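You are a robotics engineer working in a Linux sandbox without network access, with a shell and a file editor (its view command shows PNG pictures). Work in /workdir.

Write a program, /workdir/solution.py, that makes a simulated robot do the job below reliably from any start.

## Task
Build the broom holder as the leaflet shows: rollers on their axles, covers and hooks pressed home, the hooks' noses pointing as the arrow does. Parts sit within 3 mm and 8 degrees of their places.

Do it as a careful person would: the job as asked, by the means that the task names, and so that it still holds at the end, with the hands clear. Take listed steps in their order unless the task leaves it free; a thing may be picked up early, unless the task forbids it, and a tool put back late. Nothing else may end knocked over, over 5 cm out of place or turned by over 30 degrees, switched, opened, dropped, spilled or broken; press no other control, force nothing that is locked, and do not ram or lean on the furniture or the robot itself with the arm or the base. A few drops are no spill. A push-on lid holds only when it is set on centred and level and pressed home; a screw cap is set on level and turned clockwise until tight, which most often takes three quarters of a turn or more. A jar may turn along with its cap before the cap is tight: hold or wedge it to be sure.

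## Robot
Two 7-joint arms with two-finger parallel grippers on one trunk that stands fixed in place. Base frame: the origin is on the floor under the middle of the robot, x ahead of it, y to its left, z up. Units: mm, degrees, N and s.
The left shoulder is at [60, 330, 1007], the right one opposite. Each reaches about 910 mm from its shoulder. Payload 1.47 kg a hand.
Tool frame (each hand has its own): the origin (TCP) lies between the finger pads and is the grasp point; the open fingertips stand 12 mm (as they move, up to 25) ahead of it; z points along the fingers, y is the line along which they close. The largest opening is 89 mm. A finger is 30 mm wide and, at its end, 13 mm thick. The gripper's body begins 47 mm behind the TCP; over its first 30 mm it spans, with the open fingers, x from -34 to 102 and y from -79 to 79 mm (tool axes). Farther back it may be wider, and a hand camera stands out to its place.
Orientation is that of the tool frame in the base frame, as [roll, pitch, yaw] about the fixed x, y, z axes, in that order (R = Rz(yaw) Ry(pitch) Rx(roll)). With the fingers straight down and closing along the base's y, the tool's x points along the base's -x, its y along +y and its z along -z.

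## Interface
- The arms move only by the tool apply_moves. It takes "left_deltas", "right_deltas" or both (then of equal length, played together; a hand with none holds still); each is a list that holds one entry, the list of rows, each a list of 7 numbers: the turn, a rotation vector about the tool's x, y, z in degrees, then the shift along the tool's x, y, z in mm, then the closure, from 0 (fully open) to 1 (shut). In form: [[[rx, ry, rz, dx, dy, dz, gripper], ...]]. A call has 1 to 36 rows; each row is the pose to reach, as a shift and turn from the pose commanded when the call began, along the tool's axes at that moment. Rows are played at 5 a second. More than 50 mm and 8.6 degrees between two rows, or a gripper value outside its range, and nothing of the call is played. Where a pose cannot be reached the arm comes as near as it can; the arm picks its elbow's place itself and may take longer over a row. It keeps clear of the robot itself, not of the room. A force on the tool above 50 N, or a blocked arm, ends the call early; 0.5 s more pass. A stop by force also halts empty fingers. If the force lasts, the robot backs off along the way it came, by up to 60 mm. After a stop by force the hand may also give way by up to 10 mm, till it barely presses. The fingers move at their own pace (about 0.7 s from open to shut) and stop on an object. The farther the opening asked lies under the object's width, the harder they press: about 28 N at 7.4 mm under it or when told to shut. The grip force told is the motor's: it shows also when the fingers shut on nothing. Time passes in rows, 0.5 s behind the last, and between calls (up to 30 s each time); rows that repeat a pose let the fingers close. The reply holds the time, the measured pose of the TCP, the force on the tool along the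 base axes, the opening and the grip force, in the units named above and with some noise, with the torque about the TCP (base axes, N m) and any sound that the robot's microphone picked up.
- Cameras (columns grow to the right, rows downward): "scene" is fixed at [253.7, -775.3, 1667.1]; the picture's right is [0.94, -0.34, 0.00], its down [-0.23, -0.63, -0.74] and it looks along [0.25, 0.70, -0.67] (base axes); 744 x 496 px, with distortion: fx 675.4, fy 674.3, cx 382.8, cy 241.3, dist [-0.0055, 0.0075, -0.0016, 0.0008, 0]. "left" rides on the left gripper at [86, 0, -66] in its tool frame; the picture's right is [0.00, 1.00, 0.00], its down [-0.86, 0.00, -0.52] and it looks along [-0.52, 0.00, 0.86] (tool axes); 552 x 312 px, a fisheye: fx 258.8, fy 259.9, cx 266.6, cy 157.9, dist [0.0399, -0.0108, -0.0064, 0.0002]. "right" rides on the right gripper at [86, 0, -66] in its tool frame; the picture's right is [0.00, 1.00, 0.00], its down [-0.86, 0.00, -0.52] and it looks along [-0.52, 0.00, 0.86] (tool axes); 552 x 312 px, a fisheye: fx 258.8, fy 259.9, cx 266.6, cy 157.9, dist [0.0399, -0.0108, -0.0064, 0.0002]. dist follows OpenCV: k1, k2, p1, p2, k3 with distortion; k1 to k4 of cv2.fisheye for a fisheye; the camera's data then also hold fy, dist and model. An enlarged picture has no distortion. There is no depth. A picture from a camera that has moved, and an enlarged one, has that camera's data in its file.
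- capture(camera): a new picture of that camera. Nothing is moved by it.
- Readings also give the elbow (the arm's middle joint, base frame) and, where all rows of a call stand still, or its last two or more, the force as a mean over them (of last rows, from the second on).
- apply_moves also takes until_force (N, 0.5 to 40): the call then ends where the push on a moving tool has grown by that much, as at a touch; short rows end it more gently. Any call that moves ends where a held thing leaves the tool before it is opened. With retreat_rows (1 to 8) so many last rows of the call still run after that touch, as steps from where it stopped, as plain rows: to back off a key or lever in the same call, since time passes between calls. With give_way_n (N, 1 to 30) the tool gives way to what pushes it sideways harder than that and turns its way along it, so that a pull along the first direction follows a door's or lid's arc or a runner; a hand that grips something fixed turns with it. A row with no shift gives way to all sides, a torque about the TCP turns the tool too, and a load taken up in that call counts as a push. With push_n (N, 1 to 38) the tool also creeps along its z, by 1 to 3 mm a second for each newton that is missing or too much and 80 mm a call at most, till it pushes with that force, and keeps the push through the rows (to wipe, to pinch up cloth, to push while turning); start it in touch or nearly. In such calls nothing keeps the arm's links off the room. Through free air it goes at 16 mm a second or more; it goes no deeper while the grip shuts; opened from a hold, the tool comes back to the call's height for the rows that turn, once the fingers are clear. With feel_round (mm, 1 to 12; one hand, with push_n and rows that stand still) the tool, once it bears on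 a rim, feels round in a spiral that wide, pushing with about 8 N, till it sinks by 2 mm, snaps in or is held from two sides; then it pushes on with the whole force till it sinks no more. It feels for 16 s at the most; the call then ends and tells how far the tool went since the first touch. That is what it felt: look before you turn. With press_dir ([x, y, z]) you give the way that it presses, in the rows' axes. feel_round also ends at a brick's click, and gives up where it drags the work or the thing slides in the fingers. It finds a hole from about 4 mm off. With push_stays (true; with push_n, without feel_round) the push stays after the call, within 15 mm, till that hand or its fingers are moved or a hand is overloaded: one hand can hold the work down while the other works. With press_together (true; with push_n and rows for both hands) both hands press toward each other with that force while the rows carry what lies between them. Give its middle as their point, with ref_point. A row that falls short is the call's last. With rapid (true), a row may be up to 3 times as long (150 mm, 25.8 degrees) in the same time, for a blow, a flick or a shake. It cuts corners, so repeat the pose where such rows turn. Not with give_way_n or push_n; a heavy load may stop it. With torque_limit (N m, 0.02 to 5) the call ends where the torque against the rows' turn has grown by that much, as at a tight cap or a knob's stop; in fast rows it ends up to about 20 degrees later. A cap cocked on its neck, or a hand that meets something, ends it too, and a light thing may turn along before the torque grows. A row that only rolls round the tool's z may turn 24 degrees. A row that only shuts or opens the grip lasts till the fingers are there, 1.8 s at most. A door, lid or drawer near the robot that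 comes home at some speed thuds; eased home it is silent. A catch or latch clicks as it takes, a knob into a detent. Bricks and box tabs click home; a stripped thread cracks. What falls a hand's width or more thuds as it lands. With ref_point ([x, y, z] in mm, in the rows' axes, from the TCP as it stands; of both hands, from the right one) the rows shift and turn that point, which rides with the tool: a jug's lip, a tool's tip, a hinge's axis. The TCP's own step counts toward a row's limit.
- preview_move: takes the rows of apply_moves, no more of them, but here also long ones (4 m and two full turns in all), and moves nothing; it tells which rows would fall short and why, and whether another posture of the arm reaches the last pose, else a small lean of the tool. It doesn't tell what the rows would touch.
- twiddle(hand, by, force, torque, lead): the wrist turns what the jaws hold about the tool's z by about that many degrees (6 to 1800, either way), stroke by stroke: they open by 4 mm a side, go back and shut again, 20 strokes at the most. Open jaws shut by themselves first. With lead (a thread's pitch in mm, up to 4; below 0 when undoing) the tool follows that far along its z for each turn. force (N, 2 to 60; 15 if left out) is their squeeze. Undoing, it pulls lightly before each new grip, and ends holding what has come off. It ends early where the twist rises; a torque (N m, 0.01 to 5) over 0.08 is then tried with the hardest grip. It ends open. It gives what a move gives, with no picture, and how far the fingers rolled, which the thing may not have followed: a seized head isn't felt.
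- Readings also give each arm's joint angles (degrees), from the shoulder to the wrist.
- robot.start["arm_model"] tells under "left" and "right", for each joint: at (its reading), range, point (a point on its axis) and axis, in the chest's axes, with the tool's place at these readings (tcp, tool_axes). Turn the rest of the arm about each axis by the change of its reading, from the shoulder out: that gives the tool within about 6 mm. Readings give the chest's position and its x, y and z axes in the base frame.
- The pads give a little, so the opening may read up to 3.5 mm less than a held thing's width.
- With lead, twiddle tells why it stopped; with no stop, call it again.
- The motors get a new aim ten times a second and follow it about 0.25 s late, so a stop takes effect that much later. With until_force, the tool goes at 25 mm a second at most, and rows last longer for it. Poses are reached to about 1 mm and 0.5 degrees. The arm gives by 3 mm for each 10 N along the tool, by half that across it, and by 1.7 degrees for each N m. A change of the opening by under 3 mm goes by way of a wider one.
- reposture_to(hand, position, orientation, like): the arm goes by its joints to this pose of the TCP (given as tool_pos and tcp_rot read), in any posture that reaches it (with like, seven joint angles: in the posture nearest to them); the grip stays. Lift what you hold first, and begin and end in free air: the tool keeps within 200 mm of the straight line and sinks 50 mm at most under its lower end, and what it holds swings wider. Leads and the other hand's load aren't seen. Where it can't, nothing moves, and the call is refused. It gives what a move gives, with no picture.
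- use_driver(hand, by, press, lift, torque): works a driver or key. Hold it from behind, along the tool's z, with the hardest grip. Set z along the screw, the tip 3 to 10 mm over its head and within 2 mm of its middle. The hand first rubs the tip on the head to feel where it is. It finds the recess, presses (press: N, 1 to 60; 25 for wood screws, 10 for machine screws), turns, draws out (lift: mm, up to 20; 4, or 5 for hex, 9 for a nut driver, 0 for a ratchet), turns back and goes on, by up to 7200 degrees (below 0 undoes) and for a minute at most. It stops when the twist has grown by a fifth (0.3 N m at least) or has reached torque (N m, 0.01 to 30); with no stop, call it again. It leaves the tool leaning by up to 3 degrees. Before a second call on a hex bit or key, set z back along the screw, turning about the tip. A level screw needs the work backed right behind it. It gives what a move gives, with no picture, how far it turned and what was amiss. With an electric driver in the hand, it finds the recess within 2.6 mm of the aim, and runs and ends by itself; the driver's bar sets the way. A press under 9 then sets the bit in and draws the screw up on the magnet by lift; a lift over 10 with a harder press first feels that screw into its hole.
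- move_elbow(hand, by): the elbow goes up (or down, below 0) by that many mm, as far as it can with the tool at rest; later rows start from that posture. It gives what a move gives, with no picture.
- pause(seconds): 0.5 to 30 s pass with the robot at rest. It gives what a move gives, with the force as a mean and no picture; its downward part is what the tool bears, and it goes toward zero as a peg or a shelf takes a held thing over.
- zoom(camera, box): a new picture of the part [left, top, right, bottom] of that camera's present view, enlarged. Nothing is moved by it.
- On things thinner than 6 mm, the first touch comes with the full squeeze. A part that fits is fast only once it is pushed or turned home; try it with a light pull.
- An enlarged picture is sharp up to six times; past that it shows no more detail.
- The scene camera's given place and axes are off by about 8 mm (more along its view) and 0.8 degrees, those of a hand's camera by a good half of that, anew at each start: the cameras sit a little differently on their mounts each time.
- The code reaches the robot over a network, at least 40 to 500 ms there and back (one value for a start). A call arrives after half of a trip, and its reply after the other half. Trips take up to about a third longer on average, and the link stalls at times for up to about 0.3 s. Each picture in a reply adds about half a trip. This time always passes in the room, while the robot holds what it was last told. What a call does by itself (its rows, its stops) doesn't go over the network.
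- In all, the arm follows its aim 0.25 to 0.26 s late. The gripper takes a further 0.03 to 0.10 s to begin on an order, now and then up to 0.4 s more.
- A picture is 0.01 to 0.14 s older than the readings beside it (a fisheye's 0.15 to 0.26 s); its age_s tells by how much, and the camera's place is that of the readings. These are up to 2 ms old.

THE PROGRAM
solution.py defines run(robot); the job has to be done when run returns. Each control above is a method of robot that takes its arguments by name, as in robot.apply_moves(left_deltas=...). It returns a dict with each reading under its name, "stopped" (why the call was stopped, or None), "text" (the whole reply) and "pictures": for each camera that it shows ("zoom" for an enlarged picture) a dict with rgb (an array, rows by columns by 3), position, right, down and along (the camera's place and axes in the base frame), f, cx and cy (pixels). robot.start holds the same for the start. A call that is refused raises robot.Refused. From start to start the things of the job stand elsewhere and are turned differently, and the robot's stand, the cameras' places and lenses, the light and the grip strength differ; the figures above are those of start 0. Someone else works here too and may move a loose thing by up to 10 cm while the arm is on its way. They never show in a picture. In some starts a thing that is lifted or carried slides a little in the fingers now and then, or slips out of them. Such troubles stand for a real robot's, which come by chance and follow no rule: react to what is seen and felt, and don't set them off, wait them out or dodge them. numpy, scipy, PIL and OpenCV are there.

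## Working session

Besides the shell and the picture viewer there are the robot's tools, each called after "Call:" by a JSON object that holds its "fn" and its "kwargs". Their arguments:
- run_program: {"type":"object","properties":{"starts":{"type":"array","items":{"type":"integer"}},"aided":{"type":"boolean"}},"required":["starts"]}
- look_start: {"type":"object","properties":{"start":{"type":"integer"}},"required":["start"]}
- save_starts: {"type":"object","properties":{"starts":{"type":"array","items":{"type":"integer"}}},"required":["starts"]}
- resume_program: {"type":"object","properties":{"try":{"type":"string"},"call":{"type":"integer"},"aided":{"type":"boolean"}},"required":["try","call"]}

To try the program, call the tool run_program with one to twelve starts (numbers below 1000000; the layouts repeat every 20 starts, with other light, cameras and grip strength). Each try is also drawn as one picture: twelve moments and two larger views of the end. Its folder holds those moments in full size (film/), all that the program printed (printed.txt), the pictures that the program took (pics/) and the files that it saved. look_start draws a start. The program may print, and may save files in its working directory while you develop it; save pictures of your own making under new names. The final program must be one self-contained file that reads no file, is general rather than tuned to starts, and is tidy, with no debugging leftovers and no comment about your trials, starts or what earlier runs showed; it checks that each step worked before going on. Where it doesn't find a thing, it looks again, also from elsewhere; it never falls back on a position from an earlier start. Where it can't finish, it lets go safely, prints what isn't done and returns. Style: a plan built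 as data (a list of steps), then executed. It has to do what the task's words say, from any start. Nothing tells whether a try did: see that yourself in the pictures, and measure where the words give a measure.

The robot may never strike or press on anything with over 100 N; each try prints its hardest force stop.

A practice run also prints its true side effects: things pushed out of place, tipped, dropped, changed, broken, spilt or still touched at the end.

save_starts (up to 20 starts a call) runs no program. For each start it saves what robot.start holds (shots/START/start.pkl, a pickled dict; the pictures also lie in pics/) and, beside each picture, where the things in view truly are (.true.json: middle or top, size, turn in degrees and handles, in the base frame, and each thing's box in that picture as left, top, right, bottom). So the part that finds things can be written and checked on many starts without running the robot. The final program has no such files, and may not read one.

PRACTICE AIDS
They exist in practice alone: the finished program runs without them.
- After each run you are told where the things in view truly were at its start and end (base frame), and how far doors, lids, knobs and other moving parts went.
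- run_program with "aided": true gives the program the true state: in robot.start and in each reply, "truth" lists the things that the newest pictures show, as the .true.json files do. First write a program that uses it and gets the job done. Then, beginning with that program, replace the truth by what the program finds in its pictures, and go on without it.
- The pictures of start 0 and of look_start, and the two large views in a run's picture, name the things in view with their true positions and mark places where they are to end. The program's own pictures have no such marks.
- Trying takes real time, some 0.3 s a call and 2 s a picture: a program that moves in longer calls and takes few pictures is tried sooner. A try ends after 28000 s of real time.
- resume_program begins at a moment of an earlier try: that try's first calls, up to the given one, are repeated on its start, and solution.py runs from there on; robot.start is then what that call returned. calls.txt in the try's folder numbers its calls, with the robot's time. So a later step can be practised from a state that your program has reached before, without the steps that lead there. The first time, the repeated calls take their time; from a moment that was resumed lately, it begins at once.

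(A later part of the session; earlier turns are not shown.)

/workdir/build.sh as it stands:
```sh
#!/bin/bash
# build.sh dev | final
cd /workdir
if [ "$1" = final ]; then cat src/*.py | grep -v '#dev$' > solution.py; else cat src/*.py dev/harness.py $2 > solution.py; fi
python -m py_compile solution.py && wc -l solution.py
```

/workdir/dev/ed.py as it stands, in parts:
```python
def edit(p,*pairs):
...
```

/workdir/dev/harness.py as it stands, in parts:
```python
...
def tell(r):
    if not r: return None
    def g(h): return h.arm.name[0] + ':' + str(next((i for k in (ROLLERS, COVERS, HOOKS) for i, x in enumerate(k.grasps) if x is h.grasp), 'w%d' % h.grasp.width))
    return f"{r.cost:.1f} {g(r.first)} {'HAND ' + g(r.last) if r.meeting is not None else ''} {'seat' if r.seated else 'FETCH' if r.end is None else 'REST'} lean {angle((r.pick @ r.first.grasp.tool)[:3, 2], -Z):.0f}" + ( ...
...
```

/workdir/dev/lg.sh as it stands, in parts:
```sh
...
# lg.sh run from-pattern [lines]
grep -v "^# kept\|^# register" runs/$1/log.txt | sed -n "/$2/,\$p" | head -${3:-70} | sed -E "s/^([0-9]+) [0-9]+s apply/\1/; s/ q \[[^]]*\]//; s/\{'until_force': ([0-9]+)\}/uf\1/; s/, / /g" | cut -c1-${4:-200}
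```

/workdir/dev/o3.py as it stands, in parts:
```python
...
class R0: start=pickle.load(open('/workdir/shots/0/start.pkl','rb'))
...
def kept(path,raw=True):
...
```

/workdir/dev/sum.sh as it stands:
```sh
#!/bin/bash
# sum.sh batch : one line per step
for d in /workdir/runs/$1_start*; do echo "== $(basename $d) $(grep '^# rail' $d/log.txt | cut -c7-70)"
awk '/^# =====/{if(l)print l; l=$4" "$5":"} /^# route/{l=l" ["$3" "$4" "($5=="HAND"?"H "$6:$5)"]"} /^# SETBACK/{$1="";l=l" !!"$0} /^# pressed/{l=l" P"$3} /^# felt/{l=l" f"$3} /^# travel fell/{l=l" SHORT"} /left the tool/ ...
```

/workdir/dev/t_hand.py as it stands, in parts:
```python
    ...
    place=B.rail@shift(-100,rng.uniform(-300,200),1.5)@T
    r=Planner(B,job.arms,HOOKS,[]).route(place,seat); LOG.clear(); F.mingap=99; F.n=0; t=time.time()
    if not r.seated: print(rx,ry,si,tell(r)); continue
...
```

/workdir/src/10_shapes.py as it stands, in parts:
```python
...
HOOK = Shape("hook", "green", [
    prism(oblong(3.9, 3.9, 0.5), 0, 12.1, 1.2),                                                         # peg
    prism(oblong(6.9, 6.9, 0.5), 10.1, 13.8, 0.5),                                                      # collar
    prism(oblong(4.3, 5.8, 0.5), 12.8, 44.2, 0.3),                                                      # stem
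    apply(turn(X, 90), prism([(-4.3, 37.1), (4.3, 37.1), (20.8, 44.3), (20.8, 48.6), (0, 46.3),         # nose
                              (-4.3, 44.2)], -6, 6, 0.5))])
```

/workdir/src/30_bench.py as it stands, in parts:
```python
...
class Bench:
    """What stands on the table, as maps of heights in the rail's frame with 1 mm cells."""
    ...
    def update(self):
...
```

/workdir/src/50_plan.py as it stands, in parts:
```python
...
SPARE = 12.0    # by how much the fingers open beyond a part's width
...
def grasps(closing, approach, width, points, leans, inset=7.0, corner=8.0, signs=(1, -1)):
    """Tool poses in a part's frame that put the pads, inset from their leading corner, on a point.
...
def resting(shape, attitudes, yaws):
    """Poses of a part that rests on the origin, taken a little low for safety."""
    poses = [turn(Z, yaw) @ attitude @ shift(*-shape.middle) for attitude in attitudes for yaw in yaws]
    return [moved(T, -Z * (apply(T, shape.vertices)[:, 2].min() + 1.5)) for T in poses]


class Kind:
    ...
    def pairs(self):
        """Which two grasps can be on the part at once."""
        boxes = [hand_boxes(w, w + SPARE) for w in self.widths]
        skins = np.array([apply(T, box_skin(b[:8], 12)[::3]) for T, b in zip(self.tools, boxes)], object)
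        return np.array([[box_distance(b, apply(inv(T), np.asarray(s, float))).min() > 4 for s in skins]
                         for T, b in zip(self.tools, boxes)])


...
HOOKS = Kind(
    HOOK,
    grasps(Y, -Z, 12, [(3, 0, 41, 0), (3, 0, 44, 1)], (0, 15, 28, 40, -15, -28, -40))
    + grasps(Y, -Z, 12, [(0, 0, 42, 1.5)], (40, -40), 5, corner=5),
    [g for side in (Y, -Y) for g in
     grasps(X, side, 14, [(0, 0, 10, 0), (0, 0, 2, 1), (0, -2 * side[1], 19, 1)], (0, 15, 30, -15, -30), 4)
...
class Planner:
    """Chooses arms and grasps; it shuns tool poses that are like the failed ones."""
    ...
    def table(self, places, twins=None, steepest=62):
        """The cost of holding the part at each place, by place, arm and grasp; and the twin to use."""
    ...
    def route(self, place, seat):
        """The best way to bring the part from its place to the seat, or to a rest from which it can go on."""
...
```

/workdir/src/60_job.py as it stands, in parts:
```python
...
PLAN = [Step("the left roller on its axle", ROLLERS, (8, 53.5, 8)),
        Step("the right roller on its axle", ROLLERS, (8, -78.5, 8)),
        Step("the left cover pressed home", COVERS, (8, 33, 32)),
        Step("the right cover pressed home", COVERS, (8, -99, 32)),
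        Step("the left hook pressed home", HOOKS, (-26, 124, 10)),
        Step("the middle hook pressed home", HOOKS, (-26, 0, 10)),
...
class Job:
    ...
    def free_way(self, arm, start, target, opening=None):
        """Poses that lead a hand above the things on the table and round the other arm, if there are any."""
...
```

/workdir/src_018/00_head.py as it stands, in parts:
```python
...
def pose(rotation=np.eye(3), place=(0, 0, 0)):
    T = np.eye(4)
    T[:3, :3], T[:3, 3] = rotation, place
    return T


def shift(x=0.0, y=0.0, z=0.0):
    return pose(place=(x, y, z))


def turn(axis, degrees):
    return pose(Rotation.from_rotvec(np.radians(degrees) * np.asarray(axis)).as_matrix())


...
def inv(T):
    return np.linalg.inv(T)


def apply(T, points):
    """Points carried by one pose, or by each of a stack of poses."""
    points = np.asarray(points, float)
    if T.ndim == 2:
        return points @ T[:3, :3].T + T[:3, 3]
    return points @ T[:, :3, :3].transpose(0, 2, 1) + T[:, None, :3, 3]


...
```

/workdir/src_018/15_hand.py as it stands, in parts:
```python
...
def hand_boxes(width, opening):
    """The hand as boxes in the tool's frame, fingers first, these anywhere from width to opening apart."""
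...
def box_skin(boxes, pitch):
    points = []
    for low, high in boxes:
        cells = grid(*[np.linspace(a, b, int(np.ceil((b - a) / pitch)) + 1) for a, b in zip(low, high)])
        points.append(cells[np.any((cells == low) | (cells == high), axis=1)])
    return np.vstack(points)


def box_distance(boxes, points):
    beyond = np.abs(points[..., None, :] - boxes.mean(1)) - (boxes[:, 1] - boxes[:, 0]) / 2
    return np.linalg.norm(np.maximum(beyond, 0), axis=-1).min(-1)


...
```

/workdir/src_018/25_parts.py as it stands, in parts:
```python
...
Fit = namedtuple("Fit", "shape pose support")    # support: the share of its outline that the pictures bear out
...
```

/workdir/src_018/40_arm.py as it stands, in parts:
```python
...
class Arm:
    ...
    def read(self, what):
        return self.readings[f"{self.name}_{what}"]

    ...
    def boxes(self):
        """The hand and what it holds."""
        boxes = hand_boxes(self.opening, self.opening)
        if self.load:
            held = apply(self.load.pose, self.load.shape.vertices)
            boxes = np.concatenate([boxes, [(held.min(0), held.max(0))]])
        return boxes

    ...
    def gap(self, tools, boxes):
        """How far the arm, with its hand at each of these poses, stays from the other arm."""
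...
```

Call:
{"fn": "run_program", "kwargs": {"starts": [212,312,412,201,213,216], "aided": true}}

```text
start 212: the program ran to its end; ended at 956 s after 428 calls; force stops 0; side effects: none; picture: runs/023_start212/film.png
truly, at the start (base frame, mm): orange roller middle [634.0, 243.0, 773.0], turned 87.0 degrees; orange roller middle [630.0, 347.0, 773.0], turned 171.0 degrees; green roller cover middle [745.0, 453.0, 761.0], turned 46.0 degrees; green roller cover middle [779.0, 189.0, 761.0], turned 35.0 degrees; green hook middle [579.0, -245.0, 769.0], turned -157.0 degrees; green hook middle [633.0, -309.0, 774.0], turned -29.0 degrees; green hook middle [618.0, 10.0, 771.0], turned 11.0 degrees; holder kit board middle [645.0, 70.0, 763.0], turned -90.0 degrees
truly, at the end (base frame, mm): orange roller middle [697.0, -9.0, 781.0], turned -88.0 degrees; orange roller middle [697.0, 123.0, 781.0], turned -99.0 degrees; green roller cover middle [697.0, 113.0, 795.0], turned -90.0 degrees; green roller cover middle [697.0, -18.0, 794.0], turned -90.0 degrees; green hook middle [670.0, 68.0, 796.0], turned -93.0 degrees; green hook middle [670.0, -55.0, 797.0], turned -90.0 degrees; green hook middle [670.0, 193.0, 797.0], turned -93.0 degrees
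the left hook pressed home: there is no free way for the right hand

start 312: the program ran to its end; ended at 975 s after 406 calls; force stops 0; side effects: none; picture: runs/023_start312/film.png
truly, at the start (base frame, mm): orange roller middle [634.0, 243.0, 773.0], turned 87.0 degrees; orange roller middle [630.0, 347.0, 773.0], turned 171.0 degrees; green roller cover middle [745.0, 453.0, 761.0], turned 46.0 degrees; green roller cover middle [779.0, 189.0, 761.0], turned 35.0 degrees; green hook middle [579.0, -245.0, 769.0], turned -157.0 degrees; green hook middle [633.0, -309.0, 774.0], turned -29.0 degrees; green hook middle [618.0, 10.0, 771.0], turned 11.0 degrees; holder kit board middle [645.0, 70.0, 763.0], turned -90.0 degrees; holder rail middle [690.0, 70.0, 778.0], turned -90.0 degrees
truly, at the end (base frame, mm): orange roller middle [699.0, -9.0, 781.0], turned 78.0 degrees; orange roller middle [698.0, 123.0, 781.0], turned -86.0 degrees; green roller cover middle [698.0, 114.0, 794.0], turned -90.0 degrees; green roller cover middle [699.0, -18.0, 794.0], turned -90.0 degrees; green hook middle [671.0, 69.0, 796.0], turned -91.0 degrees; green hook middle [674.0, -55.0, 797.0], turned -90.0 degrees; green hook middle [670.0, 193.0, 796.0], turned -91.0 degrees
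the right roller on its axle: the fingers do not close on the part as they should

start 412: the program ran to its end; ended at 1312 s after 570 calls; force stops 0; side effects: none; picture: runs/023_start412/film.png
truly, at the start (base frame, mm): orange roller middle [634.0, 243.0, 773.0], turned 87.0 degrees; orange roller middle [630.0, 347.0, 773.0], turned 171.0 degrees; green roller cover middle [745.0, 453.0, 761.0], turned 46.0 degrees; green roller cover middle [779.0, 189.0, 761.0], turned 35.0 degrees; green hook middle [579.0, -245.0, 769.0], turned -157.0 degrees; green hook middle [633.0, -309.0, 774.0], turned -29.0 degrees; green hook middle [618.0, 10.0, 771.0], turned 11.0 degrees; holder kit board middle [645.0, 70.0, 763.0], turned -90.0 degrees; holder rail middle [690.0, 70.0, 778.0], turned -90.0 degrees
truly, at the end (base frame, mm): orange roller middle [699.0, -7.0, 781.0], turned -89.0 degrees; orange roller middle [699.0, 125.0, 781.0], turned -94.0 degrees; green roller cover middle [699.0, 115.0, 794.0], turned -90.0 degrees; green roller cover middle [699.0, -17.0, 794.0], turned -90.0 degrees; green hook middle [671.0, 71.0, 797.0], turned -89.0 degrees; green hook middle [673.0, -53.0, 796.0], turned -90.0 degrees; green hook middle [670.0, 195.0, 797.0], turned -92.0 degrees
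the left cover pressed home: the part is not in the fingers
the left hook pressed home: there is no free way for the right hand
the right hook pressed home: the part is not in the fingers

start 201: the program ran to its end; ended at 1133 s after 474 calls; force stops 0; side effects: none; picture: runs/023_start201/film.png
truly, at the start (base frame, mm): orange roller middle [738.0, 372.0, 773.0], turned -179.0 degrees; orange roller middle [722.0, 286.0, 773.0], turned -119.0 degrees; green roller cover middle [533.0, 287.0, 763.0], turned -68.0 degrees; green roller cover middle [558.0, 417.0, 756.0], turned 146.0 degrees; green hook middle [558.0, -197.0, 769.0], turned 34.0 degrees; green hook middle [614.0, -31.0, 769.0], turned 88.0 degrees; green hook middle [719.0, -315.0, 769.0], turned -123.0 degrees; holder kit board middle [645.0, 20.0, 763.0], turned -90.0 degrees; holder rail middle [690.0, 20.0, 778.0], turned -90.0 degrees; holder leaflet middle [904.0, -171.0, 883.0], turned -88.0 degrees
truly, at the end (base frame, mm): orange roller middle [697.0, 73.0, 781.0], turned 96.0 degrees; orange roller middle [698.0, -59.0, 781.0], turned -101.0 degrees; green roller cover middle [698.0, 64.0, 794.0], turned -90.0 degrees; green roller cover middle [699.0, -68.0, 794.0], turned -89.0 degrees; green hook middle [671.0, -105.0, 797.0], turned -90.0 degrees; green hook middle [671.0, 143.0, 797.0], turned -90.0 degrees; green hook middle [671.0, 19.0, 796.0], turned -88.0 degrees; bell foot middle [782.0, 471.0, 781.0], turned -91.0 degrees
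the middle hook pressed home: the part is not seen well in the fingers
the middle hook pressed home: there is no free way for the right hand

start 213: the program ran to its end; ended at 1082 s after 437 calls; force stops 0; side effects: none; picture: runs/023_start213/film.png
truly, at the start (base frame, mm): orange roller middle [496.0, 142.0, 773.0], turned -180.0 degrees; orange roller middle [613.0, 308.0, 761.0], turned 28.0 degrees; green roller cover middle [690.0, 94.0, 768.0], turned -89.0 degrees; green roller cover middle [481.0, 235.0, 763.0], turned -9.0 degrees; green hook middle [531.0, -207.0, 769.0], turned -174.0 degrees; green hook middle [497.0, -230.0, 769.0], turned 0.0 degrees; green hook middle [699.0, -245.0, 769.0], turned -73.0 degrees; holder kit board middle [595.0, -80.0, 763.0], turned -90.0 degrees; holder rail middle [640.0, -80.0, 778.0], turned -90.0 degrees; white post middle [735.0, 260.0, 759.0], turned -178.0 degrees
truly, at the end (base frame, mm): orange roller middle [648.0, -159.0, 781.0], turned -144.0 degrees; orange roller middle [647.0, -27.0, 781.0], turned 44.0 degrees; green roller cover middle [648.0, -168.0, 794.0], turned -90.0 degrees; green roller cover middle [646.0, -36.0, 795.0], turned -89.0 degrees; green hook middle [620.0, -81.0, 796.0], turned -89.0 degrees; green hook middle [619.0, 44.0, 797.0], turned -88.0 degrees; green hook middle [621.0, -206.0, 797.0], turned -90.0 degrees; bell foot middle [732.0, 371.0, 781.0], turned -91.0 degrees
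the middle hook pressed home: the part is not seen well in the fingers

start 216: the program ran to its end; ended at 949 s after 374 calls; force stops 0; side effects: none; picture: runs/023_start216/film.png
truly, at the start (base frame, mm): orange roller middle [506.0, 319.0, 762.0], turned -173.0 degrees; orange roller middle [443.0, -173.0, 773.0], turned 36.0 degrees; green roller cover middle [457.0, 62.0, 768.0], turned 143.0 degrees; green roller cover middle [470.0, 180.0, 768.0], turned 172.0 degrees; green hook middle [482.0, -340.0, 769.0], turned -52.0 degrees; green hook middle [612.0, -323.0, 769.0], turned -126.0 degrees; green hook middle [531.0, -442.0, 769.0], turned 90.0 degrees; holder kit board middle [545.0, -80.0, 763.0], turned -90.0 degrees; holder rail middle [590.0, -80.0, 778.0], turned -90.0 degrees; white post middle [685.0, 260.0, 759.0], turned -178.0 degrees; cream foot middle [785.0, 138.0, 762.0], turned -28.0 degrees; cream foot middle [791.0, 99.0, 762.0], turned -69.0 degrees; bell foot middle [682.0, 371.0, 781.0], turned -91.0 degrees
truly, at the end (base frame, mm): orange roller middle [598.0, -25.0, 781.0], turned -58.0 degrees; orange roller middle [597.0, -157.0, 781.0], turned -4.0 degrees; green roller cover middle [598.0, -167.0, 794.0], turned -90.0 degrees; green roller cover middle [598.0, -35.0, 794.0], turned -90.0 degrees; green hook middle [570.0, -79.0, 796.0], turned -89.0 degrees; green hook middle [570.0, 45.0, 796.0], turned -88.0 degrees; green hook middle [571.0, -204.0, 796.0], turned -91.0 degrees; bell foot middle [682.0, 371.0, 781.0], turned -91.0 degrees; white post middle [685.0, 260.0, 759.0], turned -178.0 degrees; bell foot middle [687.0, 656.0, 781.0], turned -91.0 degrees; footed beige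 basket middle [771.0, 512.0, 792.0], turned -91.0 degrees
```

```bash
cd /workdir; dev/sum.sh 023 | grep -E "==|SETBACK|FETCH" | cut -c1-260; echo; grep -B12 -A1 "do not close" runs/023_start312/log.txt | grep -v kept | sed -E "s/^([0-9]+) [0-9]+s apply/\1/; s/ q \[[^]]*\]//; s/, / /g" | cut -c1-140; echo; grep -h -A2 "^# gripped" runs/023_*/log.txt | grep "^#" | awk '/gripped/{a=$3;w=$4} /shut/{print a-$3, a-w}' | sort -n | sed -n '1p;$p'; for r in 212 412 201; do grep -B7 "SETBACK there is no free" runs/023_start$r/log.txt | grep -v kept | sed -E "s/^([0-9]+) [0-9]+s apply/\1/; s/ q \[[^]]*\]//; s/, / /g" | cut -c1-140; done
```

```text
== 023_start201  [689.8  19.5 762.3   0.    0.    0.1] [-0.  -0.  -0.4 -0.   0. 
left cover: [8.2 l:23 REST] [21.8 l:w48 FETCH] [3.3 l:35 seat] f1 s0.91/t1
middle hook: [6.8 r:68 H l:5] !! SETBACK the part is not seen well in the fingers repos s0.00/t92 [7.4 l:96 H r:23] way0.5 way0.5 !! SETBACK there is no free way for the right hand s0.00/t92 [10.6 r:78 H l:12] f1 s0.92/t0
== 023_start212  [689.7  69.6 762.4  -0.    0.    0. ] [ 0.1  0.2 -0.3  0.  -0. 
left cover: [24.6 l:w48 FETCH] [2.1 l:11 seat] f1 s0.92/t2
right cover: [22.6 l:w56 FETCH] [2.4 r:40 seat] f1 s0.89/t3
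left hook: [8.9 l:96 H r:24] way0.5 way0.5 !! SETBACK there is no free way for the right hand repos s0.00/t92 [5.6 l:83 H r:17] f1 s0.86/t2
== 023_start213  [639.8 -80.2 762.3   0.    0.1   0.1] [ 0.1  0.2 -0.1 -0.   0. 
left hook: [22.2 r:w46 FETCH] [5.3 l:68 H r:15] f1 s0.87/t4
middle hook: [6.0 r:83 H l:4] !! SETBACK the part is not seen well in the fingers s0.00/t92 [5.4 l:83 H r:15] repos repos f1 s0.80/t0
== 023_start216  [589.9 -80.5 762.3   0.    0.    0.1] [ 0.2  0.3 -0.2 -0.  -0. 
left hook: [22.3 r:w54 FETCH] [5.1 l:68 H r:14] f1 s0.86/t0
== 023_start312  [689.8  69.6 762.2   0.    0.    0.1] [ 0.   0.   0.2 -0.  -0. 
right roller: [4.2 l:14 seat] !! SETBACK the fingers do not close on the part as they should s0.05/t0 [5.4 l:11 seat] s0.94/t0
left cover: [25.9 l:w48 FETCH] [22.2 l:w56 FETCH] [2.4 l:7 seat] f1 s0.94/t1
== 023_start412  [689.9  69.6 762.2   0.    0.    0.2] [ 0.1 -0.2 -0.1 -0.1  0. 
left cover: [25.7 l:w48 FETCH] [22.1 l:w56 FETCH] [2.6 l:39 seat] DROP !! SETBACK the part is not in the fingers s0.00/t17 [2.5 l:35 seat] f1 s0.88/t0
left hook: [8.5 l:96 H r:24] way0.5 way0.5 !! SETBACK there is no free way for the right hand s0.00/t92 [5.9 l:83 H r:17] f1 s0.87/t3
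right hook: [0.3 r:15 seat] DROP !! SETBACK the part is not in the fingers s0.10/t92 [20.9 r:w14 FETCH] [4.7 r:47 H l:15] f1 s0.90/t2

# route 4.2 l:14  seat lean 29/30 z 779
99 l 6  p [634.2 241.2 840.7] F [-1.0 0.4 0.6] w 38.5
# take sup 0.98 miss 0 at [634.1 243.1 773.1] tilt 1 moved 0.13
101 l 4  p [633.9 240.9 824.8] F [1.7 0.9 0.0] w 38.5
102 l 8 {'until_force': 6} p [634.0 242.5 798.4] F [0.6 0.4 -0.7] w 38.5
103 l 3 {'until_force': 6} p [635.1 240.7 797.5] F [0.0 -0.4 0.1] w 38.5
104 l 5  p [635.1 240.8 797.5] F [0.1 0.2 0.3] w 19.3
# gripped 19.3 26
105 l 5  p [635.1 240.8 797.5] F [-0.4 -0.6 0.2] w 44.5
106 l 5  p [634.6 241.4 842.1] F [0.5 -0.1 -0.2] w 44.5
# SETBACK the fingers do not close on the part as they should
107 l 5  p [634.5 231.5 881.2] F [-0.2 -0.2 -0.5] w 44.5

0 -0.1
0 0.8
244 l 19  p [613.8 50.8 864.8] F [-0.2 0.8 -0.8] w 13.9
246 r 14  p [526.7 -61.1 993.3] F [0.3 0.2 0.6] w 88.8
248 r 15  p [641.2 -68.8 950.8] F [0.1 -0.3 0.8] w 88.8
# load 3 sup 0.84 miss 0 at [620.5  35.1 847.2] tilt 58 change [ 0.2  0.2 -0.1  0.9  0.1  0.6] | err [-0.5  0.1  0.2] true tilt 58
# way right 0.5 110 220
# way right 0.5 110 220
# SETBACK there is no free way for the right hand
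318 l 19  p [613.7 49.1 865.2] F [-0.6 0.1 0.5] w 14.0
320 r 15  p [586.9 -65.4 947.6] F [0.1 -0.2 -0.4] w 88.9
322 r 7  p [638.0 -68.4 948.5] F [-0.3 0.4 0.4] w 88.9
# load 3 sup 0.80 miss 0 at [619.6  34.3 846.8] tilt 57 change [-0.7  0.2  0.4 -1.7  1.3  0.5] | err [-0.4  0.3 -0.2] true tilt 58
# way right 0.5 110 220
# way right 0.5 110 220
# SETBACK there is no free way for the right hand
341 l 19  p [612.0 24.8 864.3] F [-0.3 -0.1 0.7] w 13.9
343 r 14  p [579.3 -88.2 946.8] F [-0.2 -0.4 -0.3] w 88.8
345 r 7  p [635.1 -93.8 948.1] F [1.0 1.4 0.0] w 88.8
# load 3 sup 0.86 miss 0 at [618.4   9.8 845.8] tilt 58 change [-0.9  0.1  0.8 -0.9  0.3 -0.1] | err [-0.6  0.8 -1.2] true tilt 58
# way right 0.5 110 220
# way right 0.5 110 220
# SETBACK there is no free way for the right hand
```

```bash
cd /workdir; grep -A40 "do not close" runs/023_start312/log.txt | grep -E "survey|examine" | cut -c1-200; cat > dev/t_way.py <<'E'
exec(open('/workdir/dev/o3.py').read())
def note(*a): pass
def setarm(job,arm,T,w):
    arm.readings[arm.name+'_tool_pos']=T[:3,3]; arm.readings[arm.name+'_tcp_rot']=Rotation.from_matrix(T[:3,:3]).as_euler('xyz',degrees=True); arm.readings[arm.name+'_grip_width']=w
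for run,g in (('023_start212',24),('023_start412',24),('023_start201',23),('017_start118',24)):
    L=open(f'/workdir/runs/{run}/log.txt').read().split('\n'); i=next(i for i,l in enumerate(L) if 'no free way' in l)
    k=next(int(l.split()[2]) for l in L[i::-1] if l.startswith('# kept'))
    f,V,B,t,d=kept(f'/workdir/runs/{run}/k{k:03d}_load.pkl')
    job=Job(R0); job.bench=B; l,r=job.arms; setarm(job,l,V[0].tool,14); l.load=f._replace(pose=inv(l.tool)@f.pose)
    grasp=HOOKS.grasps[g]; T=f.pose@grasp.tool; target=T@shift(z=-42)
    for w in (89,24):
        setarm(job,r,V[-1].tool,w); hb=hand_boxes(24,w)
        print(run,w,'way',bool(job.free_way(r,r.tool,target,24)),'gaps at -42,-26,0',r.gap(np.array([T@shift(z=-s) for s in (42,26,0)]),hb), 'hand only',[box_distance(l.boxes[:-1],apply(inv(l.tool)@T@shift(z=-s),box_skin(hb,8))).min().round(1) for s in (42,26,0)])
E
python dev/t_way.py
```

```text
# survey [('green', [(-105.0, -313.0, 25), (-78.0, -56.0, 19), (-58.0, -380.0, 26), (49.0, 383.0, 52), (87.0, 121.0, 52)]), ('orange', [(-53.0, 267.0, 32)])]
# examine roller [636.8 335.8 776. ] sup 0.92 miss 0 at [636.7 335.4 772.7] tilt 0 | err [-0.3  0.4 -0.3] true tilt 0
023_start212 89 way False gaps at -42,-26,0 [1.34 1.13 0.  ] hand only [np.float64(1.3), np.float64(1.1), np.float64(0.0)]
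023_start212 24 way True gaps at -42,-26,0 [24.29 10.25  0.  ] hand only [np.float64(25.0), np.float64(10.7), np.float64(2.2)]
023_start412 89 way False gaps at -42,-26,0 [0. 0. 0.] hand only [np.float64(0.0), np.float64(0.0), np.float64(0.0)]
023_start412 24 way True gaps at -42,-26,0 [18.9   5.11  0.  ] hand only [np.float64(18.9), np.float64(5.1), np.float64(0.3)]
023_start201 89 way False gaps at -42,-26,0 [0. 0. 0.] hand only [np.float64(0.0), np.float64(0.0), np.float64(0.0)]
023_start201 24 way True gaps at -42,-26,0 [7.66 5.29 0.  ] hand only [np.float64(7.7), np.float64(4.3), np.float64(0.5)]
017_start118 89 way False gaps at -42,-26,0 [0.27 0.   0.  ] hand only [np.float64(0.3), np.float64(0.0), np.float64(0.0)]
017_start118 24 way True gaps at -42,-26,0 [19.21  5.91  0.  ] hand only [np.float64(19.2), np.float64(5.9), np.float64(1.6)]
```

```bash
cd /workdir; for b in 014 015 017 022 023; do dev/sum.sh $b; done | grep -E "hook" | grep -oE "[lr]:[0-9]+ H [lr]:[0-9]+\]( way0.5)?" | sed -E 's/[lr]://g; s/\]//' | sort | uniq -c | sort -rn > /tmp/pairs.txt; cat > dev/t_pairs.py <<'E'
exec(open('/workdir/dev/o3.py').read())
K=HOOKS; t=time.time(); P=K.pairs; print('pairs',P.sum(),'symmetric',(P&P.T).sum(),P.shape,time.time()-t)
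for l in open('/tmp/pairs.txt'):
    w=l.split(); a,b=int(w[1]),int(w[3])
    A,B=hand_boxes(K.widths[a],K.widths[a]+SPARE),hand_boxes(K.widths[b],K.widths[b]+SPARE)
    D=np.array([[box_distance(A[i:i+1],apply(inv(K.tools[a])@K.tools[b],box_skin(B[j:j+1],4))).min() for j in range(len(B))] for i in range(len(A))])
    print(l.strip(),'| dist',D.min().round(1),'boxes',np.unravel_index(D.argmin(),D.shape),'P',P[a,b],P[b,a],'others',D[2:,2:].min().round(1))
E
python dev/t_pairs.py | sed 's/np.int64//g'
```

```text
pairs 3708 symmetric 3330 (130, 130) 5.716499090194702
13 68 H 4 | dist 6.4 boxes ((1), (0)) P True True others 39.8
12 83 H 15 | dist 6.4 boxes ((0), (1)) P True True others 27.9
9 83 H 17 | dist 7.8 boxes ((1), (1)) P True True others 27.9
9 83 H 16 | dist 8.7 boxes ((0), (1)) P True True others 27.9
8 83 H 14 | dist 9.0 boxes ((0), (1)) P True True others 27.9
7 68 H 5 | dist 8.7 boxes ((1), (0)) P True True others 37.8
6 83 H 4 | dist 6.4 boxes ((0), (0)) P True True others 27.9
5 78 H 13 | dist 3.2 boxes ((0), (0)) P True False others 27.3
3 96 H 24 way0.5 | dist 2.0 boxes ((1), (1)) P True False others 5.2
3 78 H 12 | dist 3.8 boxes ((0), (0)) P True False others 32.2
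3 68 H 17 | dist 7.8 boxes ((0), (1)) P True True others 31.6
3 68 H 15 | dist 6.4 boxes ((1), (1)) P True True others 39.8
3 68 H 14 | dist 9.0 boxes ((0), (1)) P True True others 42.5
3 47 H 15 | dist 6.4 boxes ((0), (0)) P True True others 39.8
2 93 H 24 | dist 3.2 boxes ((1), (1)) P True False others 27.3
2 79 H 13 | dist 2.0 boxes ((0), (0)) P True True others 12.1
2 79 H 12 | dist 1.4 boxes ((0), (0)) P True True others 22.1
2 78 H 23 | dist 3.8 boxes ((0), (1)) P True False others 32.2
2 68 H 6 | dist 7.8 boxes ((0), (0)) P True True others 31.6
2 127 H 18 | dist 6.3 boxes ((0), (0)) P True True others 26.7
1 96 H 23 way0.5 | dist 1.4 boxes ((1), (1)) P True False others 4.7
1 94 H 24 | dist 1.6 boxes ((1), (1)) P True False others 33.9
1 93 H 23 | dist 3.8 boxes ((1), (1)) P True False others 29.9
1 93 H 12 | dist 3.8 boxes ((1), (0)) P True False others 29.9
1 83 H 6 | dist 7.8 boxes ((1), (0)) P True True others 27.9
1 83 H 18 | dist 6.3 boxes ((1), (1)) P True True others 27.9
1 81 H 13 | dist 1.6 boxes ((0), (0)) P True False others 33.9
1 68 H 18 | dist 6.3 boxes ((0), (1)) P True True others 39.8
1 68 H 16 | dist 8.7 boxes ((1), (1)) P True True others 37.8
1 42 H 23 | dist 3.8 boxes ((0), (0)) P True False others 29.9
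1 32 H 16 | dist 8.7 boxes ((1), (0)) P True True others 27.9
```

```bash
cd /workdir; python - <<'E'
exec(open('/workdir/dev/ed.py').read())
edit('50_plan.py',
('''        """Which two grasps can be on the part at once."""
        boxes = [hand_boxes(w, w + SPARE) for w in self.widths]
        skins = np.array([apply(T, box_skin(b[:8], 12)[::3]) for T, b in zip(self.tools, boxes)], object)
        return np.array([[box_distance(b, apply(inv(T), np.asarray(s, float))).min() > 4 for s in skins]
                         for T, b in zip(self.tools, boxes)])
''','''        """Which two grasps can be on the part at once: the fingers may come near each other, the rest less so."""
        hands = [(T, hand_boxes(w, w + SPARE)) for T, w in zip(self.tools, self.widths)]

        def gaps(first):
            skins = [apply(T, box_skin(boxes[first:8], 12)[::3]) for T, boxes in hands]
            return np.array([[box_distance(boxes[first:], apply(inv(T), skin)).min() for skin in skins]
                             for T, boxes in hands])

        return (gaps(0) > 4) & (gaps(2) > 16)
'''))
E
python dev/t_pairs.py | sed 's/np.int64//g' | grep -E "^pairs|P False"; cat dev/t_hand.py | head -30
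```

```text
pairs 3369 symmetric 3010 (130, 130) 11.828323364257812
3 96 H 24 way0.5 | dist 2.0 boxes ((1), (1)) P False False others 5.2
1 96 H 23 way0.5 | dist 1.4 boxes ((1), (1)) P False False others 4.7
exec(open('/workdir/dev/o3.py').read())
import copy
LOG=[]
def note(*a):
    if a[0] in('way',): LOG.append(a[1:])
def keep(*a): pass
def show(f): return ''
def truth(f): return ''
DEV={}
class Fake:
    Refused=KeyError
    def __init__(s): s.start=copy.deepcopy(R0.start); s.n=0; s.mingap=99
    def apply_moves(s,**kw):
        h='left' if 'left_deltas' in kw else 'right'; arm=job.arms[h=='right']; rows=kw[h+'_deltas'][0]; s.n+=1
        Ts=np.array([arm.tool@nudge(np.r_[r[3:6],r[:3]]) for r in rows]); T=Ts[-1]
        if len(rows)>8: s.mingap=min(s.mingap,arm.gap(Ts,arm.boxes).min())
        p=arm.posture(T[None]); w=max((1-rows[-1][6])*89, 12 if rows[-1][6]>0.95 else 0)
        return {h+'_tool_pos':T[:3,3],h+'_tcp_rot':Rotation.from_matrix(T[:3,:3]).as_euler('xyz',degrees=True),h+'_grip_width':w,h+'_elbow':p.elbow[0],
                h+'_joint angles':[0,0,0,0,0,0,arm.side*p.twist[0]],'text':'','stopped':None}
class V:
    def __init__(s,arm): s.pose=arm.tool@arm.mount
Arm.look=lambda s,*a: V(s)
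def refine(shape,T,*a,**k): return Fit(shape,T,1)
Job.check_load=staticmethod(lambda arm: None)
rng=np.random.default_rng(int(sys.argv[1]))
for trial in range(int(sys.argv[2])):
    F=Fake(); job=Job(F); rx,ry=rng.choice([590,640,690,740]),rng.choice([-80,-30,20,70,120]); si=rng.integers(4,7)
    for a in job.arms: a.play([a.parking])
    B=job.bench=Bench(shift(rx,ry,762)); B.mounted=[Fit(s.kind.shape,B.rail@shift(*s.seat),1) for s in PLAN[:si]]; B.update()
    seat=B.rail@shift(*PLAN[si].seat)
```

```bash
cd /workdir; (timeout 500 python dev/t_hand.py 1 22 > /tmp/h1.txt 2>&1 &) ; timeout 500 python dev/t_hand.py 2 22 > /tmp/h2.txt 2>&1; sleep 20; cat /tmp/h1.txt /tmp/h2.txt | cut -c1-130 | head -50; ./build.sh final; awk 'length>120' solution.py; grep -nE "note\(|keep\(|DEV|truth|#dev" solution.py; cp solution.py final_024.py
```

```text
640 20 6 8.2 l:47  REST lean 2/2 z 768
590 -30 6 4.7 l:83 HAND r:15 seat lean 2/15 z 772 the fingers do not close on the part as they should ['hand_over', 'take'] calls 
690 20 4 6.3 l:68 HAND r:17 seat lean 2/40 z 772 the fingers do not close on the part as they should ['hand_over', 'take'] calls 1
740 -30 5 5.2 r:47 HAND l:16 seat lean 2/28 z 772 the fingers do not close on the part as they should ['hand_over', 'take'] calls 
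740 -80 5 7.8 r:83 HAND l:5 seat lean 2/28 z 772 the fingers do not close on the part as they should ['hand_over', 'take'] calls 1
590 70 4 4.7 l:83 HAND r:16 seat lean 2/28 z 772 the fingers do not close on the part as they should ['hand_over', 'take'] calls 1
690 120 4 4.2 r:47 HAND l:14 seat lean 2/0 z 772 the fingers do not close on the part as they should ['hand_over', 'take'] calls 1
690 -80 4 4.4 r:47 HAND l:15 seat lean 2/15 z 772 the fingers do not close on the part as they should ['hand_over', 'take'] calls 
640 70 5 5.9 l:32 HAND r:4 seat lean 2/15 z 772 the fingers do not close on the part as they should ['hand_over', 'take'] calls 18
640 -80 6 5.4 r:32 HAND l:17 seat lean 2/40 z 772 the fingers do not close on the part as they should ['hand_over', 'take'] calls 
640 70 6 4.4 r:32 HAND l:15 seat lean 2/15 z 772 the fingers do not close on the part as they should ['hand_over', 'take'] calls 1
640 120 5 6.3 l:32 HAND r:4 seat lean 2/15 z 772 the fingers do not close on the part as they should ['hand_over', 'take'] calls 1
590 -80 5 4.1 r:32 HAND l:15 seat lean 2/15 z 772 the fingers do not close on the part as they should ['hand_over', 'take'] calls 
740 -80 5 5.8 r:47 HAND l:16 seat lean 2/28 z 772 the fingers do not close on the part as they should ['hand_over', 'take'] calls 
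590 120 6 4.0 r:32 HAND l:15 seat lean 2/15 z 772 the fingers do not close on the part as they should ['hand_over', 'take'] calls 
690 -30 6 7.1 r:68 HAND l:6 seat lean 2/40 z 772 the fingers do not close on the part as they should ['hand_over', 'take'] calls 1
640 120 6 4.0 l:83 HAND r:15 seat lean 2/15 z 772 the fingers do not close on the part as they should ['hand_over', 'take'] calls 
740 120 6 6.4 r:32 HAND l:16 seat lean 2/28 z 772 the fingers do not close on the part as they should ['hand_over', 'take'] calls 
640 120 6 5.7 r:68 HAND l:4 seat lean 2/15 z 772 the fingers do not close on the part as they should ['hand_over', 'take'] calls 1
640 70 5 5.9 l:32 HAND r:4 seat lean 2/15 z 772 the fingers do not close on the part as they should ['hand_over', 'take'] calls 18
590 70 4 5.4 l:83 HAND r:16 seat lean 2/28 z 772 the fingers do not close on the part as they should ['hand_over', 'take'] calls 1
740 120 4 inf l:0  seat lean 92/0 z 772 ok calls 15 mingap 36 1 s []
740 -30 4 9.6 r:79 HAND l:23 seat lean 17/28 z 772 the fingers do not close on the part as they should ['hand_over', 'take'] calls
640 70 6 4.1 r:47 HAND l:15 seat lean 2/15 z 772 the fingers do not close on the part as they should ['hand_over', 'take'] calls 1
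690 -30 4 4.4 r:32 HAND l:14 seat lean 2/0 z 772 the fingers do not close on the part as they should ['hand_over', 'take'] calls 1
690 20 6 7.3 r:58 HAND l:23 seat lean 17/28 z 772 the fingers do not close on the part as they should ['hand_over', 'take'] calls 
740 120 6 5.5 r:47 HAND l:16 seat lean 2/28 z 772 the fingers do not close on the part as they should ['hand_over', 'take'] calls 
640 -30 5 4.2 r:32 HAND l:15 seat lean 2/15 z 772 the fingers do not close on the part as they should ['hand_over', 'take'] calls 
740 -30 6 inf l:0  seat lean 92/0 z 772 ok calls 15 mingap 52 2 s []
690 -80 5 4.6 l:83 HAND r:16 seat lean 2/28 z 772 the fingers do not close on the part as they should ['hand_over', 'take'] calls 
690 70 5 4.4 r:32 HAND l:15 seat lean 2/15 z 772 the fingers do not close on the part as they should ['hand_over', 'take'] calls 1
690 20 6 4.5 r:32 HAND l:16 seat lean 2/28 z 772 the fingers do not close on the part as they should ['hand_over', 'take'] calls 1
640 120 5 4.2 r:32 HAND l:15 seat lean 2/15 z 772 the fingers do not close on the part as they should ['hand_over', 'take'] calls 
590 70 5 5.4 l:68 HAND r:15 seat lean 2/15 z 772 the fingers do not close on the part as they should ['hand_over', 'take'] calls 1
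640 -80 5 6.0 r:68 HAND l:4 seat lean 2/15 z 772 the fingers do not close on the part as they should ['hand_over', 'take'] calls 1
640 120 4 8.0 l:47  REST lean 2/2 z 768
740 20 4 4.8 r:47 HAND l:14 seat lean 2/0 z 772 the fingers do not close on the part as they should ['hand_over', 'take'] calls 18
740 -80 5 7.1 r:68 HAND l:6 seat lean 2/40 z 772 the fingers do not close on the part as they should ['hand_over', 'take'] calls 1
590 -80 6 5.0 r:32 HAND l:16 seat lean 2/28 z 772 the fingers do not close on the part as they should ['hand_over', 'take'] calls 
690 20 5 6.6 l:32 HAND r:4 seat lean 2/15 z 772 the fingers do not close on the part as they should ['hand_over', 'take'] calls 18
740 70 4 5.8 r:32 HAND l:15 seat lean 2/15 z 772 the fingers do not close on the part as they should ['hand_over', 'take'] calls 1
690 120 5 5.8 l:68 HAND r:16 seat lean 2/28 z 772 the fingers do not close on the part as they should ['hand_over', 'take'] calls 
590 -80 6 4.4 l:83 HAND r:15 seat lean 2/15 z 772 the fingers do not close on the part as they should ['hand_over', 'take'] calls 
590 -80 4 4.0 l:83 HAND r:15 seat lean 2/15 z 772 the fingers do not close on the part as they should ['hand_over', 'take'] calls 
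1633 solution.py
```

```bash
cd /workdir; sed -i 's/12 if rows\[-1\]\[6\]>0.95 else 0/12/' dev/t_hand.py; sed -n '31,50p' dev/t_hand.py | cut -c1-220; sed -i 's/Planner(B,job.arms,HOOKS,\[\]).route(/Planner(B,job.arms,HOOKS,[]).best(/' dev/t_hand.py; (timeout 500 python dev/t_hand.py 1 22 > /tmp/h1.txt 2>&1 &) ; timeout 500 python dev/t_hand.py 2 22 > /tmp/h2.txt 2>&1; sleep 25; cat /tmp/h1.txt /tmp/h2.txt | grep -c " ok "; cat /tmp/h1.txt /tmp/h2.txt | grep -v "seat.* ok " | cut -c1-150
```

```text
    T=resting(HOOK,[turn(X,92.3*rng.choice([1,-1]))],[rng.uniform(0,360)])[0]
    place=B.rail@shift(-100,rng.uniform(-300,200),1.5)@T
    r=Planner(B,job.arms,HOOKS,[]).route(place,seat); LOG.clear(); F.mingap=99; F.n=0; t=time.time()
    if not r.seated: print(rx,ry,si,tell(r)); continue
    arm,g=r.first; msg='ok'; info=''
    try:
        arm.play([moved(r.pick@g.tool,30*Z)],g.width); arm.load=Fit(HOOK,inv(g.tool),1)
        if r.meeting is not None:
            job.hand_over(arm,r.meeting,r.last.grasp)
        arm=r.last.arm; arm.snaps=1
        job.put_in(arm,HOOKS,seat,r.end); job.check_seat(HOOKS,seat); job.clear_hands()
    except Setback as e:
        msg=str(e); import traceback; msg+=' '+str([f.name for f in traceback.extract_tb(e.__traceback__)][1:])
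        try: job.clear_hands()
        except Setback as e: msg+=' STUCK '+str(e)
    print(rx,ry,si,tell(r),msg,'calls',F.n,'mingap',round(F.mingap),round(time.time()-t),'s',[(a[0][0],round(a[1],1),*a[2:]) for a in LOG],flush=True)
40
640 20 6 8.2 l:47  REST lean 2/2 z 768
740 120 4 20.7 r:w14  FETCH lean 0
740 -30 6 20.9 l:w14  FETCH lean 24
640 120 4 8.0 l:47  REST lean 2/2 z 768
```

```bash
cd /workdir; cat > dev/t_inf.py <<'E'
exec(open('/workdir/dev/o3.py').read())
job=Job(R0)
for seed in (1,2):
  rng=np.random.default_rng(seed)
  for trial in range(22):
    rx,ry=rng.choice([590,640,690,740]),rng.choice([-80,-30,20,70,120]); si=rng.integers(4,7)
    T=resting(HOOK,[turn(X,92.3*rng.choice([1,-1]))],[rng.uniform(0,360)])[0]; y=rng.uniform(-300,200)
    if (rx,ry,si) not in ((740,120,4),(740,-30,6)): continue
    B=Bench(shift(rx,ry,762)); B.mounted=[Fit(s.kind.shape,B.rail@shift(*s.seat),1) for s in PLAN[:si]]; B.update()
    seat=B.rail@shift(*PLAN[si].seat); place=B.rail@shift(-100,y,1.5)@T; P=Planner(B,job.arms,HOOKS,[])
    picks=P.table([place])[0][0]; puts=P.table([seat],steepest=57)[0][0][:,:HOOKS.seating]
    print(rx,ry,si,place[:3,3].round(),'z',place[:3,2],'x',place[:3,0],'picks',[np.flatnonzero(np.isfinite(p)).tolist() for p in picks],'puts',np.isfinite(puts).sum(1),P.route(place,seat).cost)
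E
python dev/t_inf.py
```

```text
740 120 4 [658. -80. 770.] z [-0.89 -0.46 -0.04] x [ 0.46 -0.89  0.  ] picks [[79, 80, 96, 97], [68, 71, 73, 78, 79, 80, 81, 98]] puts [9 0] inf
740 -30 6 [651.  39. 770.] z [-0.18 -0.98 -0.04] x [-0.98  0.18  0.  ] picks [[32, 33, 37, 38, 42, 43, 44, 45, 47, 50, 52, 55, 57, 58, 60, 61, 62, 65], [32, 37, 42, 45, 46, 47, 52, 57, 58, 59, 62, 65]] puts [0 9] inf
```

```bash
cd /workdir; cat > dev/t_map.py <<'E'
exec(open('/workdir/dev/o3.py').read())
job=Job(R0)
for rx,ry,si in eval(sys.argv[1]):
    B=Bench(shift(rx,ry,762)); B.mounted=[Fit(s.kind.shape,B.rail@shift(*s.seat),1) for s in PLAN[:si]]; B.update()
    seat=B.rail@shift(*PLAN[si].seat); P=Planner(B,job.arms,HOOKS,[])
    puts=P.table([seat,seat@shift(z=3)],steepest=57)[0].min(0)[:,:HOOKS.seating]
    print(rx,ry,si,'puts',[np.flatnonzero(np.isfinite(p)).tolist() for p in puts])
    for side in (92.3,-92.3):
        out=[]
        for T in resting(HOOK,[turn(X,side)],range(10,360,60)):
            r=P.route(B.rail@shift(-100,-40,1.5)@T,seat); out.append(tell(r).split(' lean')[0].replace('HAND','H').replace(' seat','') if np.isfinite(r.cost) else 'NONE')
        print('   ',side,' | '.join(out),flush=True)
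E
(timeout 550 python dev/t_map.py "[(740,-30,4),(740,-30,5),(740,-30,6),(740,120,4),(740,-80,6)]" > /tmp/m1.txt 2>&1 &); timeout 550 python dev/t_map.py "[(690,120,4),(690,120,6),(690,-30,6),(640,-80,6),(590,70,4)]" > /tmp/m2.txt 2>&1; sleep 30; cat /tmp/m1.txt /tmp/m2.txt
```

```text
740 -30 4 puts [[15, 16, 22, 23], [5, 6, 12, 13, 16, 17, 23, 24, 29, 30]]
    92.3 6.4 l:84 H r:17 | 6.2 l:84 H r:17 | 7.9 l:84 H r:17 | 9.2 l:79 H r:23 | 8.9 l:79 H r:23 | 8.9 l:93 H r:24
    -92.3 4.8 r:32 H l:16 | 4.8 r:47 H l:15 | 5.8 r:47 H l:15 | 5.0 r:47 H l:15 | 4.7 r:32 H l:16 | 4.7 r:32 H l:16
740 -30 5 puts [[4, 5, 6, 11, 12, 13, 15, 16, 17, 22, 23, 24, 29, 30], [6, 13, 15, 16, 17, 22, 23, 24]]
    92.3 5.9 l:84 H r:16 | 5.7 l:84 H r:16 | 7.0 r:83 H l:5 | 7.2 r:83 H l:5 | 6.7 r:68 H l:5 | 6.7 r:68 H l:5
    -92.3 4.5 r:32 H l:16 | 5.2 r:47 H l:16 | 6.2 r:47 H l:16 | 4.9 r:32 H l:16 | 4.4 r:32 H l:16 | 4.4 r:32 H l:16
740 -30 6 puts [[], [14, 15, 16, 17, 21, 22, 23, 24, 30]]
    92.3 6.5 l:84 H r:16 | 6.3 l:84 H r:16 | 8.0 l:84 H r:16 | 8.7 l:79 H r:23 | 8.3 l:79 H r:23 | 9.4 l:79 H r:23
    -92.3 NONE | NONE | NONE | NONE | NONE | NONE
740 120 4 puts [[14, 15, 16, 17, 21, 22, 23, 24, 30], []]
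    92.3 NONE | NONE | NONE | NONE | NONE | NONE
    -92.3 7.2 r:33 H l:17 | 8.8 r:58 H l:23 | 8.3 r:58 H l:23 | 9.6 l:32  REST | 7.2 r:33 H l:17 | 6.3 r:33 H l:17
740 -80 6 puts [[], [14, 15, 16, 17, 21, 22, 23, 24, 30]]
    92.3 7.2 l:84 H r:17 | 6.9 l:84 H r:17 | 9.8 r:83  REST | 9.9 l:79 H r:23 | 9.1 l:79 H r:23 | 9.8 r:68  REST
    -92.3 NONE | NONE | NONE | NONE | NONE | NONE
690 120 4 puts [[14, 15, 18, 21, 22, 24, 25], []]
    92.3 8.1 r:83 H l:14 | 7.3 r:83 H l:14 | 7.3 r:83 H l:14 | 7.6 r:83 H l:14 | 8.6 r:83 H l:14 | 11.3 l:68  REST
    -92.3 4.5 r:32 H l:14 | 4.5 r:47 H l:14 | 5.7 r:47 H l:14 | 4.9 r:47 H l:14 | 4.8 r:32 H l:14 | 4.6 r:32 H l:14
690 120 6 puts [[4, 5, 11, 12, 14, 15, 16, 21, 22, 23], [4, 5, 11, 12, 14, 15, 16, 21, 22, 23]]
    92.3 4.3 l:83 H r:16 | 4.3 l:83 H r:16 | 4.4 l:83 H r:16 | 5.3 l:83 H r:16 | 5.5 l:68 H r:16 | 5.0 l:83 H r:16
    -92.3 4.7 r:32 H l:15 | 4.6 r:47 H l:15 | 5.8 r:47 H l:15 | 5.0 r:47 H l:15 | 4.9 r:32 H l:15 | 4.7 r:32 H l:15
690 -30 6 puts [[5, 6, 12, 13, 16, 17, 23, 24, 29, 30], [14, 15, 16, 21, 22, 23]]
    92.3 4.9 l:83 H r:15 | 5.0 l:83 H r:15 | 5.4 l:83 H r:15 | 6.5 r:68 H l:6 | 5.9 r:68 H l:6 | 5.4 l:83 H r:15
    -92.3 5.0 r:32 H l:17 | 6.1 r:47 H l:17 | 7.1 r:47 H l:17 | 5.4 r:32 H l:17 | 4.9 r:32 H l:17 | 4.9 r:32 H l:17
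640 -80 6 puts [[5, 6, 12, 13, 16, 17, 23, 24, 29, 30], [14, 15, 18, 21, 22, 25]]
    92.3 4.2 l:83 H r:15 | 4.3 l:83 H r:15 | 4.6 l:83 H r:15 | 5.8 l:68 H r:15 | 5.6 l:68 H r:15 | 4.5 l:83 H r:15
    -92.3 5.1 r:32 H l:17 | 6.2 r:47 H l:17 | 7.2 r:47 H l:17 | 5.4 r:32 H l:17 | 5.0 r:32 H l:17 | 4.9 r:32 H l:17
590 70 4 puts [[14, 15, 18, 19, 21, 22, 25, 26], [4, 5, 6, 11, 12, 13, 15, 16, 17, 22, 23, 24, 29, 30]]
    92.3 4.4 l:83 H r:16 | 4.3 l:83 H r:16 | 4.5 l:83 H r:16 | 5.7 l:83 H r:16 | 5.8 l:68 H r:16 | 4.9 l:83 H r:16
    -92.3 4.3 r:32 H l:15 | 4.0 r:47 H l:18 | 4.9 r:47 H l:18 | 4.0 r:47 H l:18 | 4.3 r:32 H l:15 | 4.3 r:32 H l:15
```

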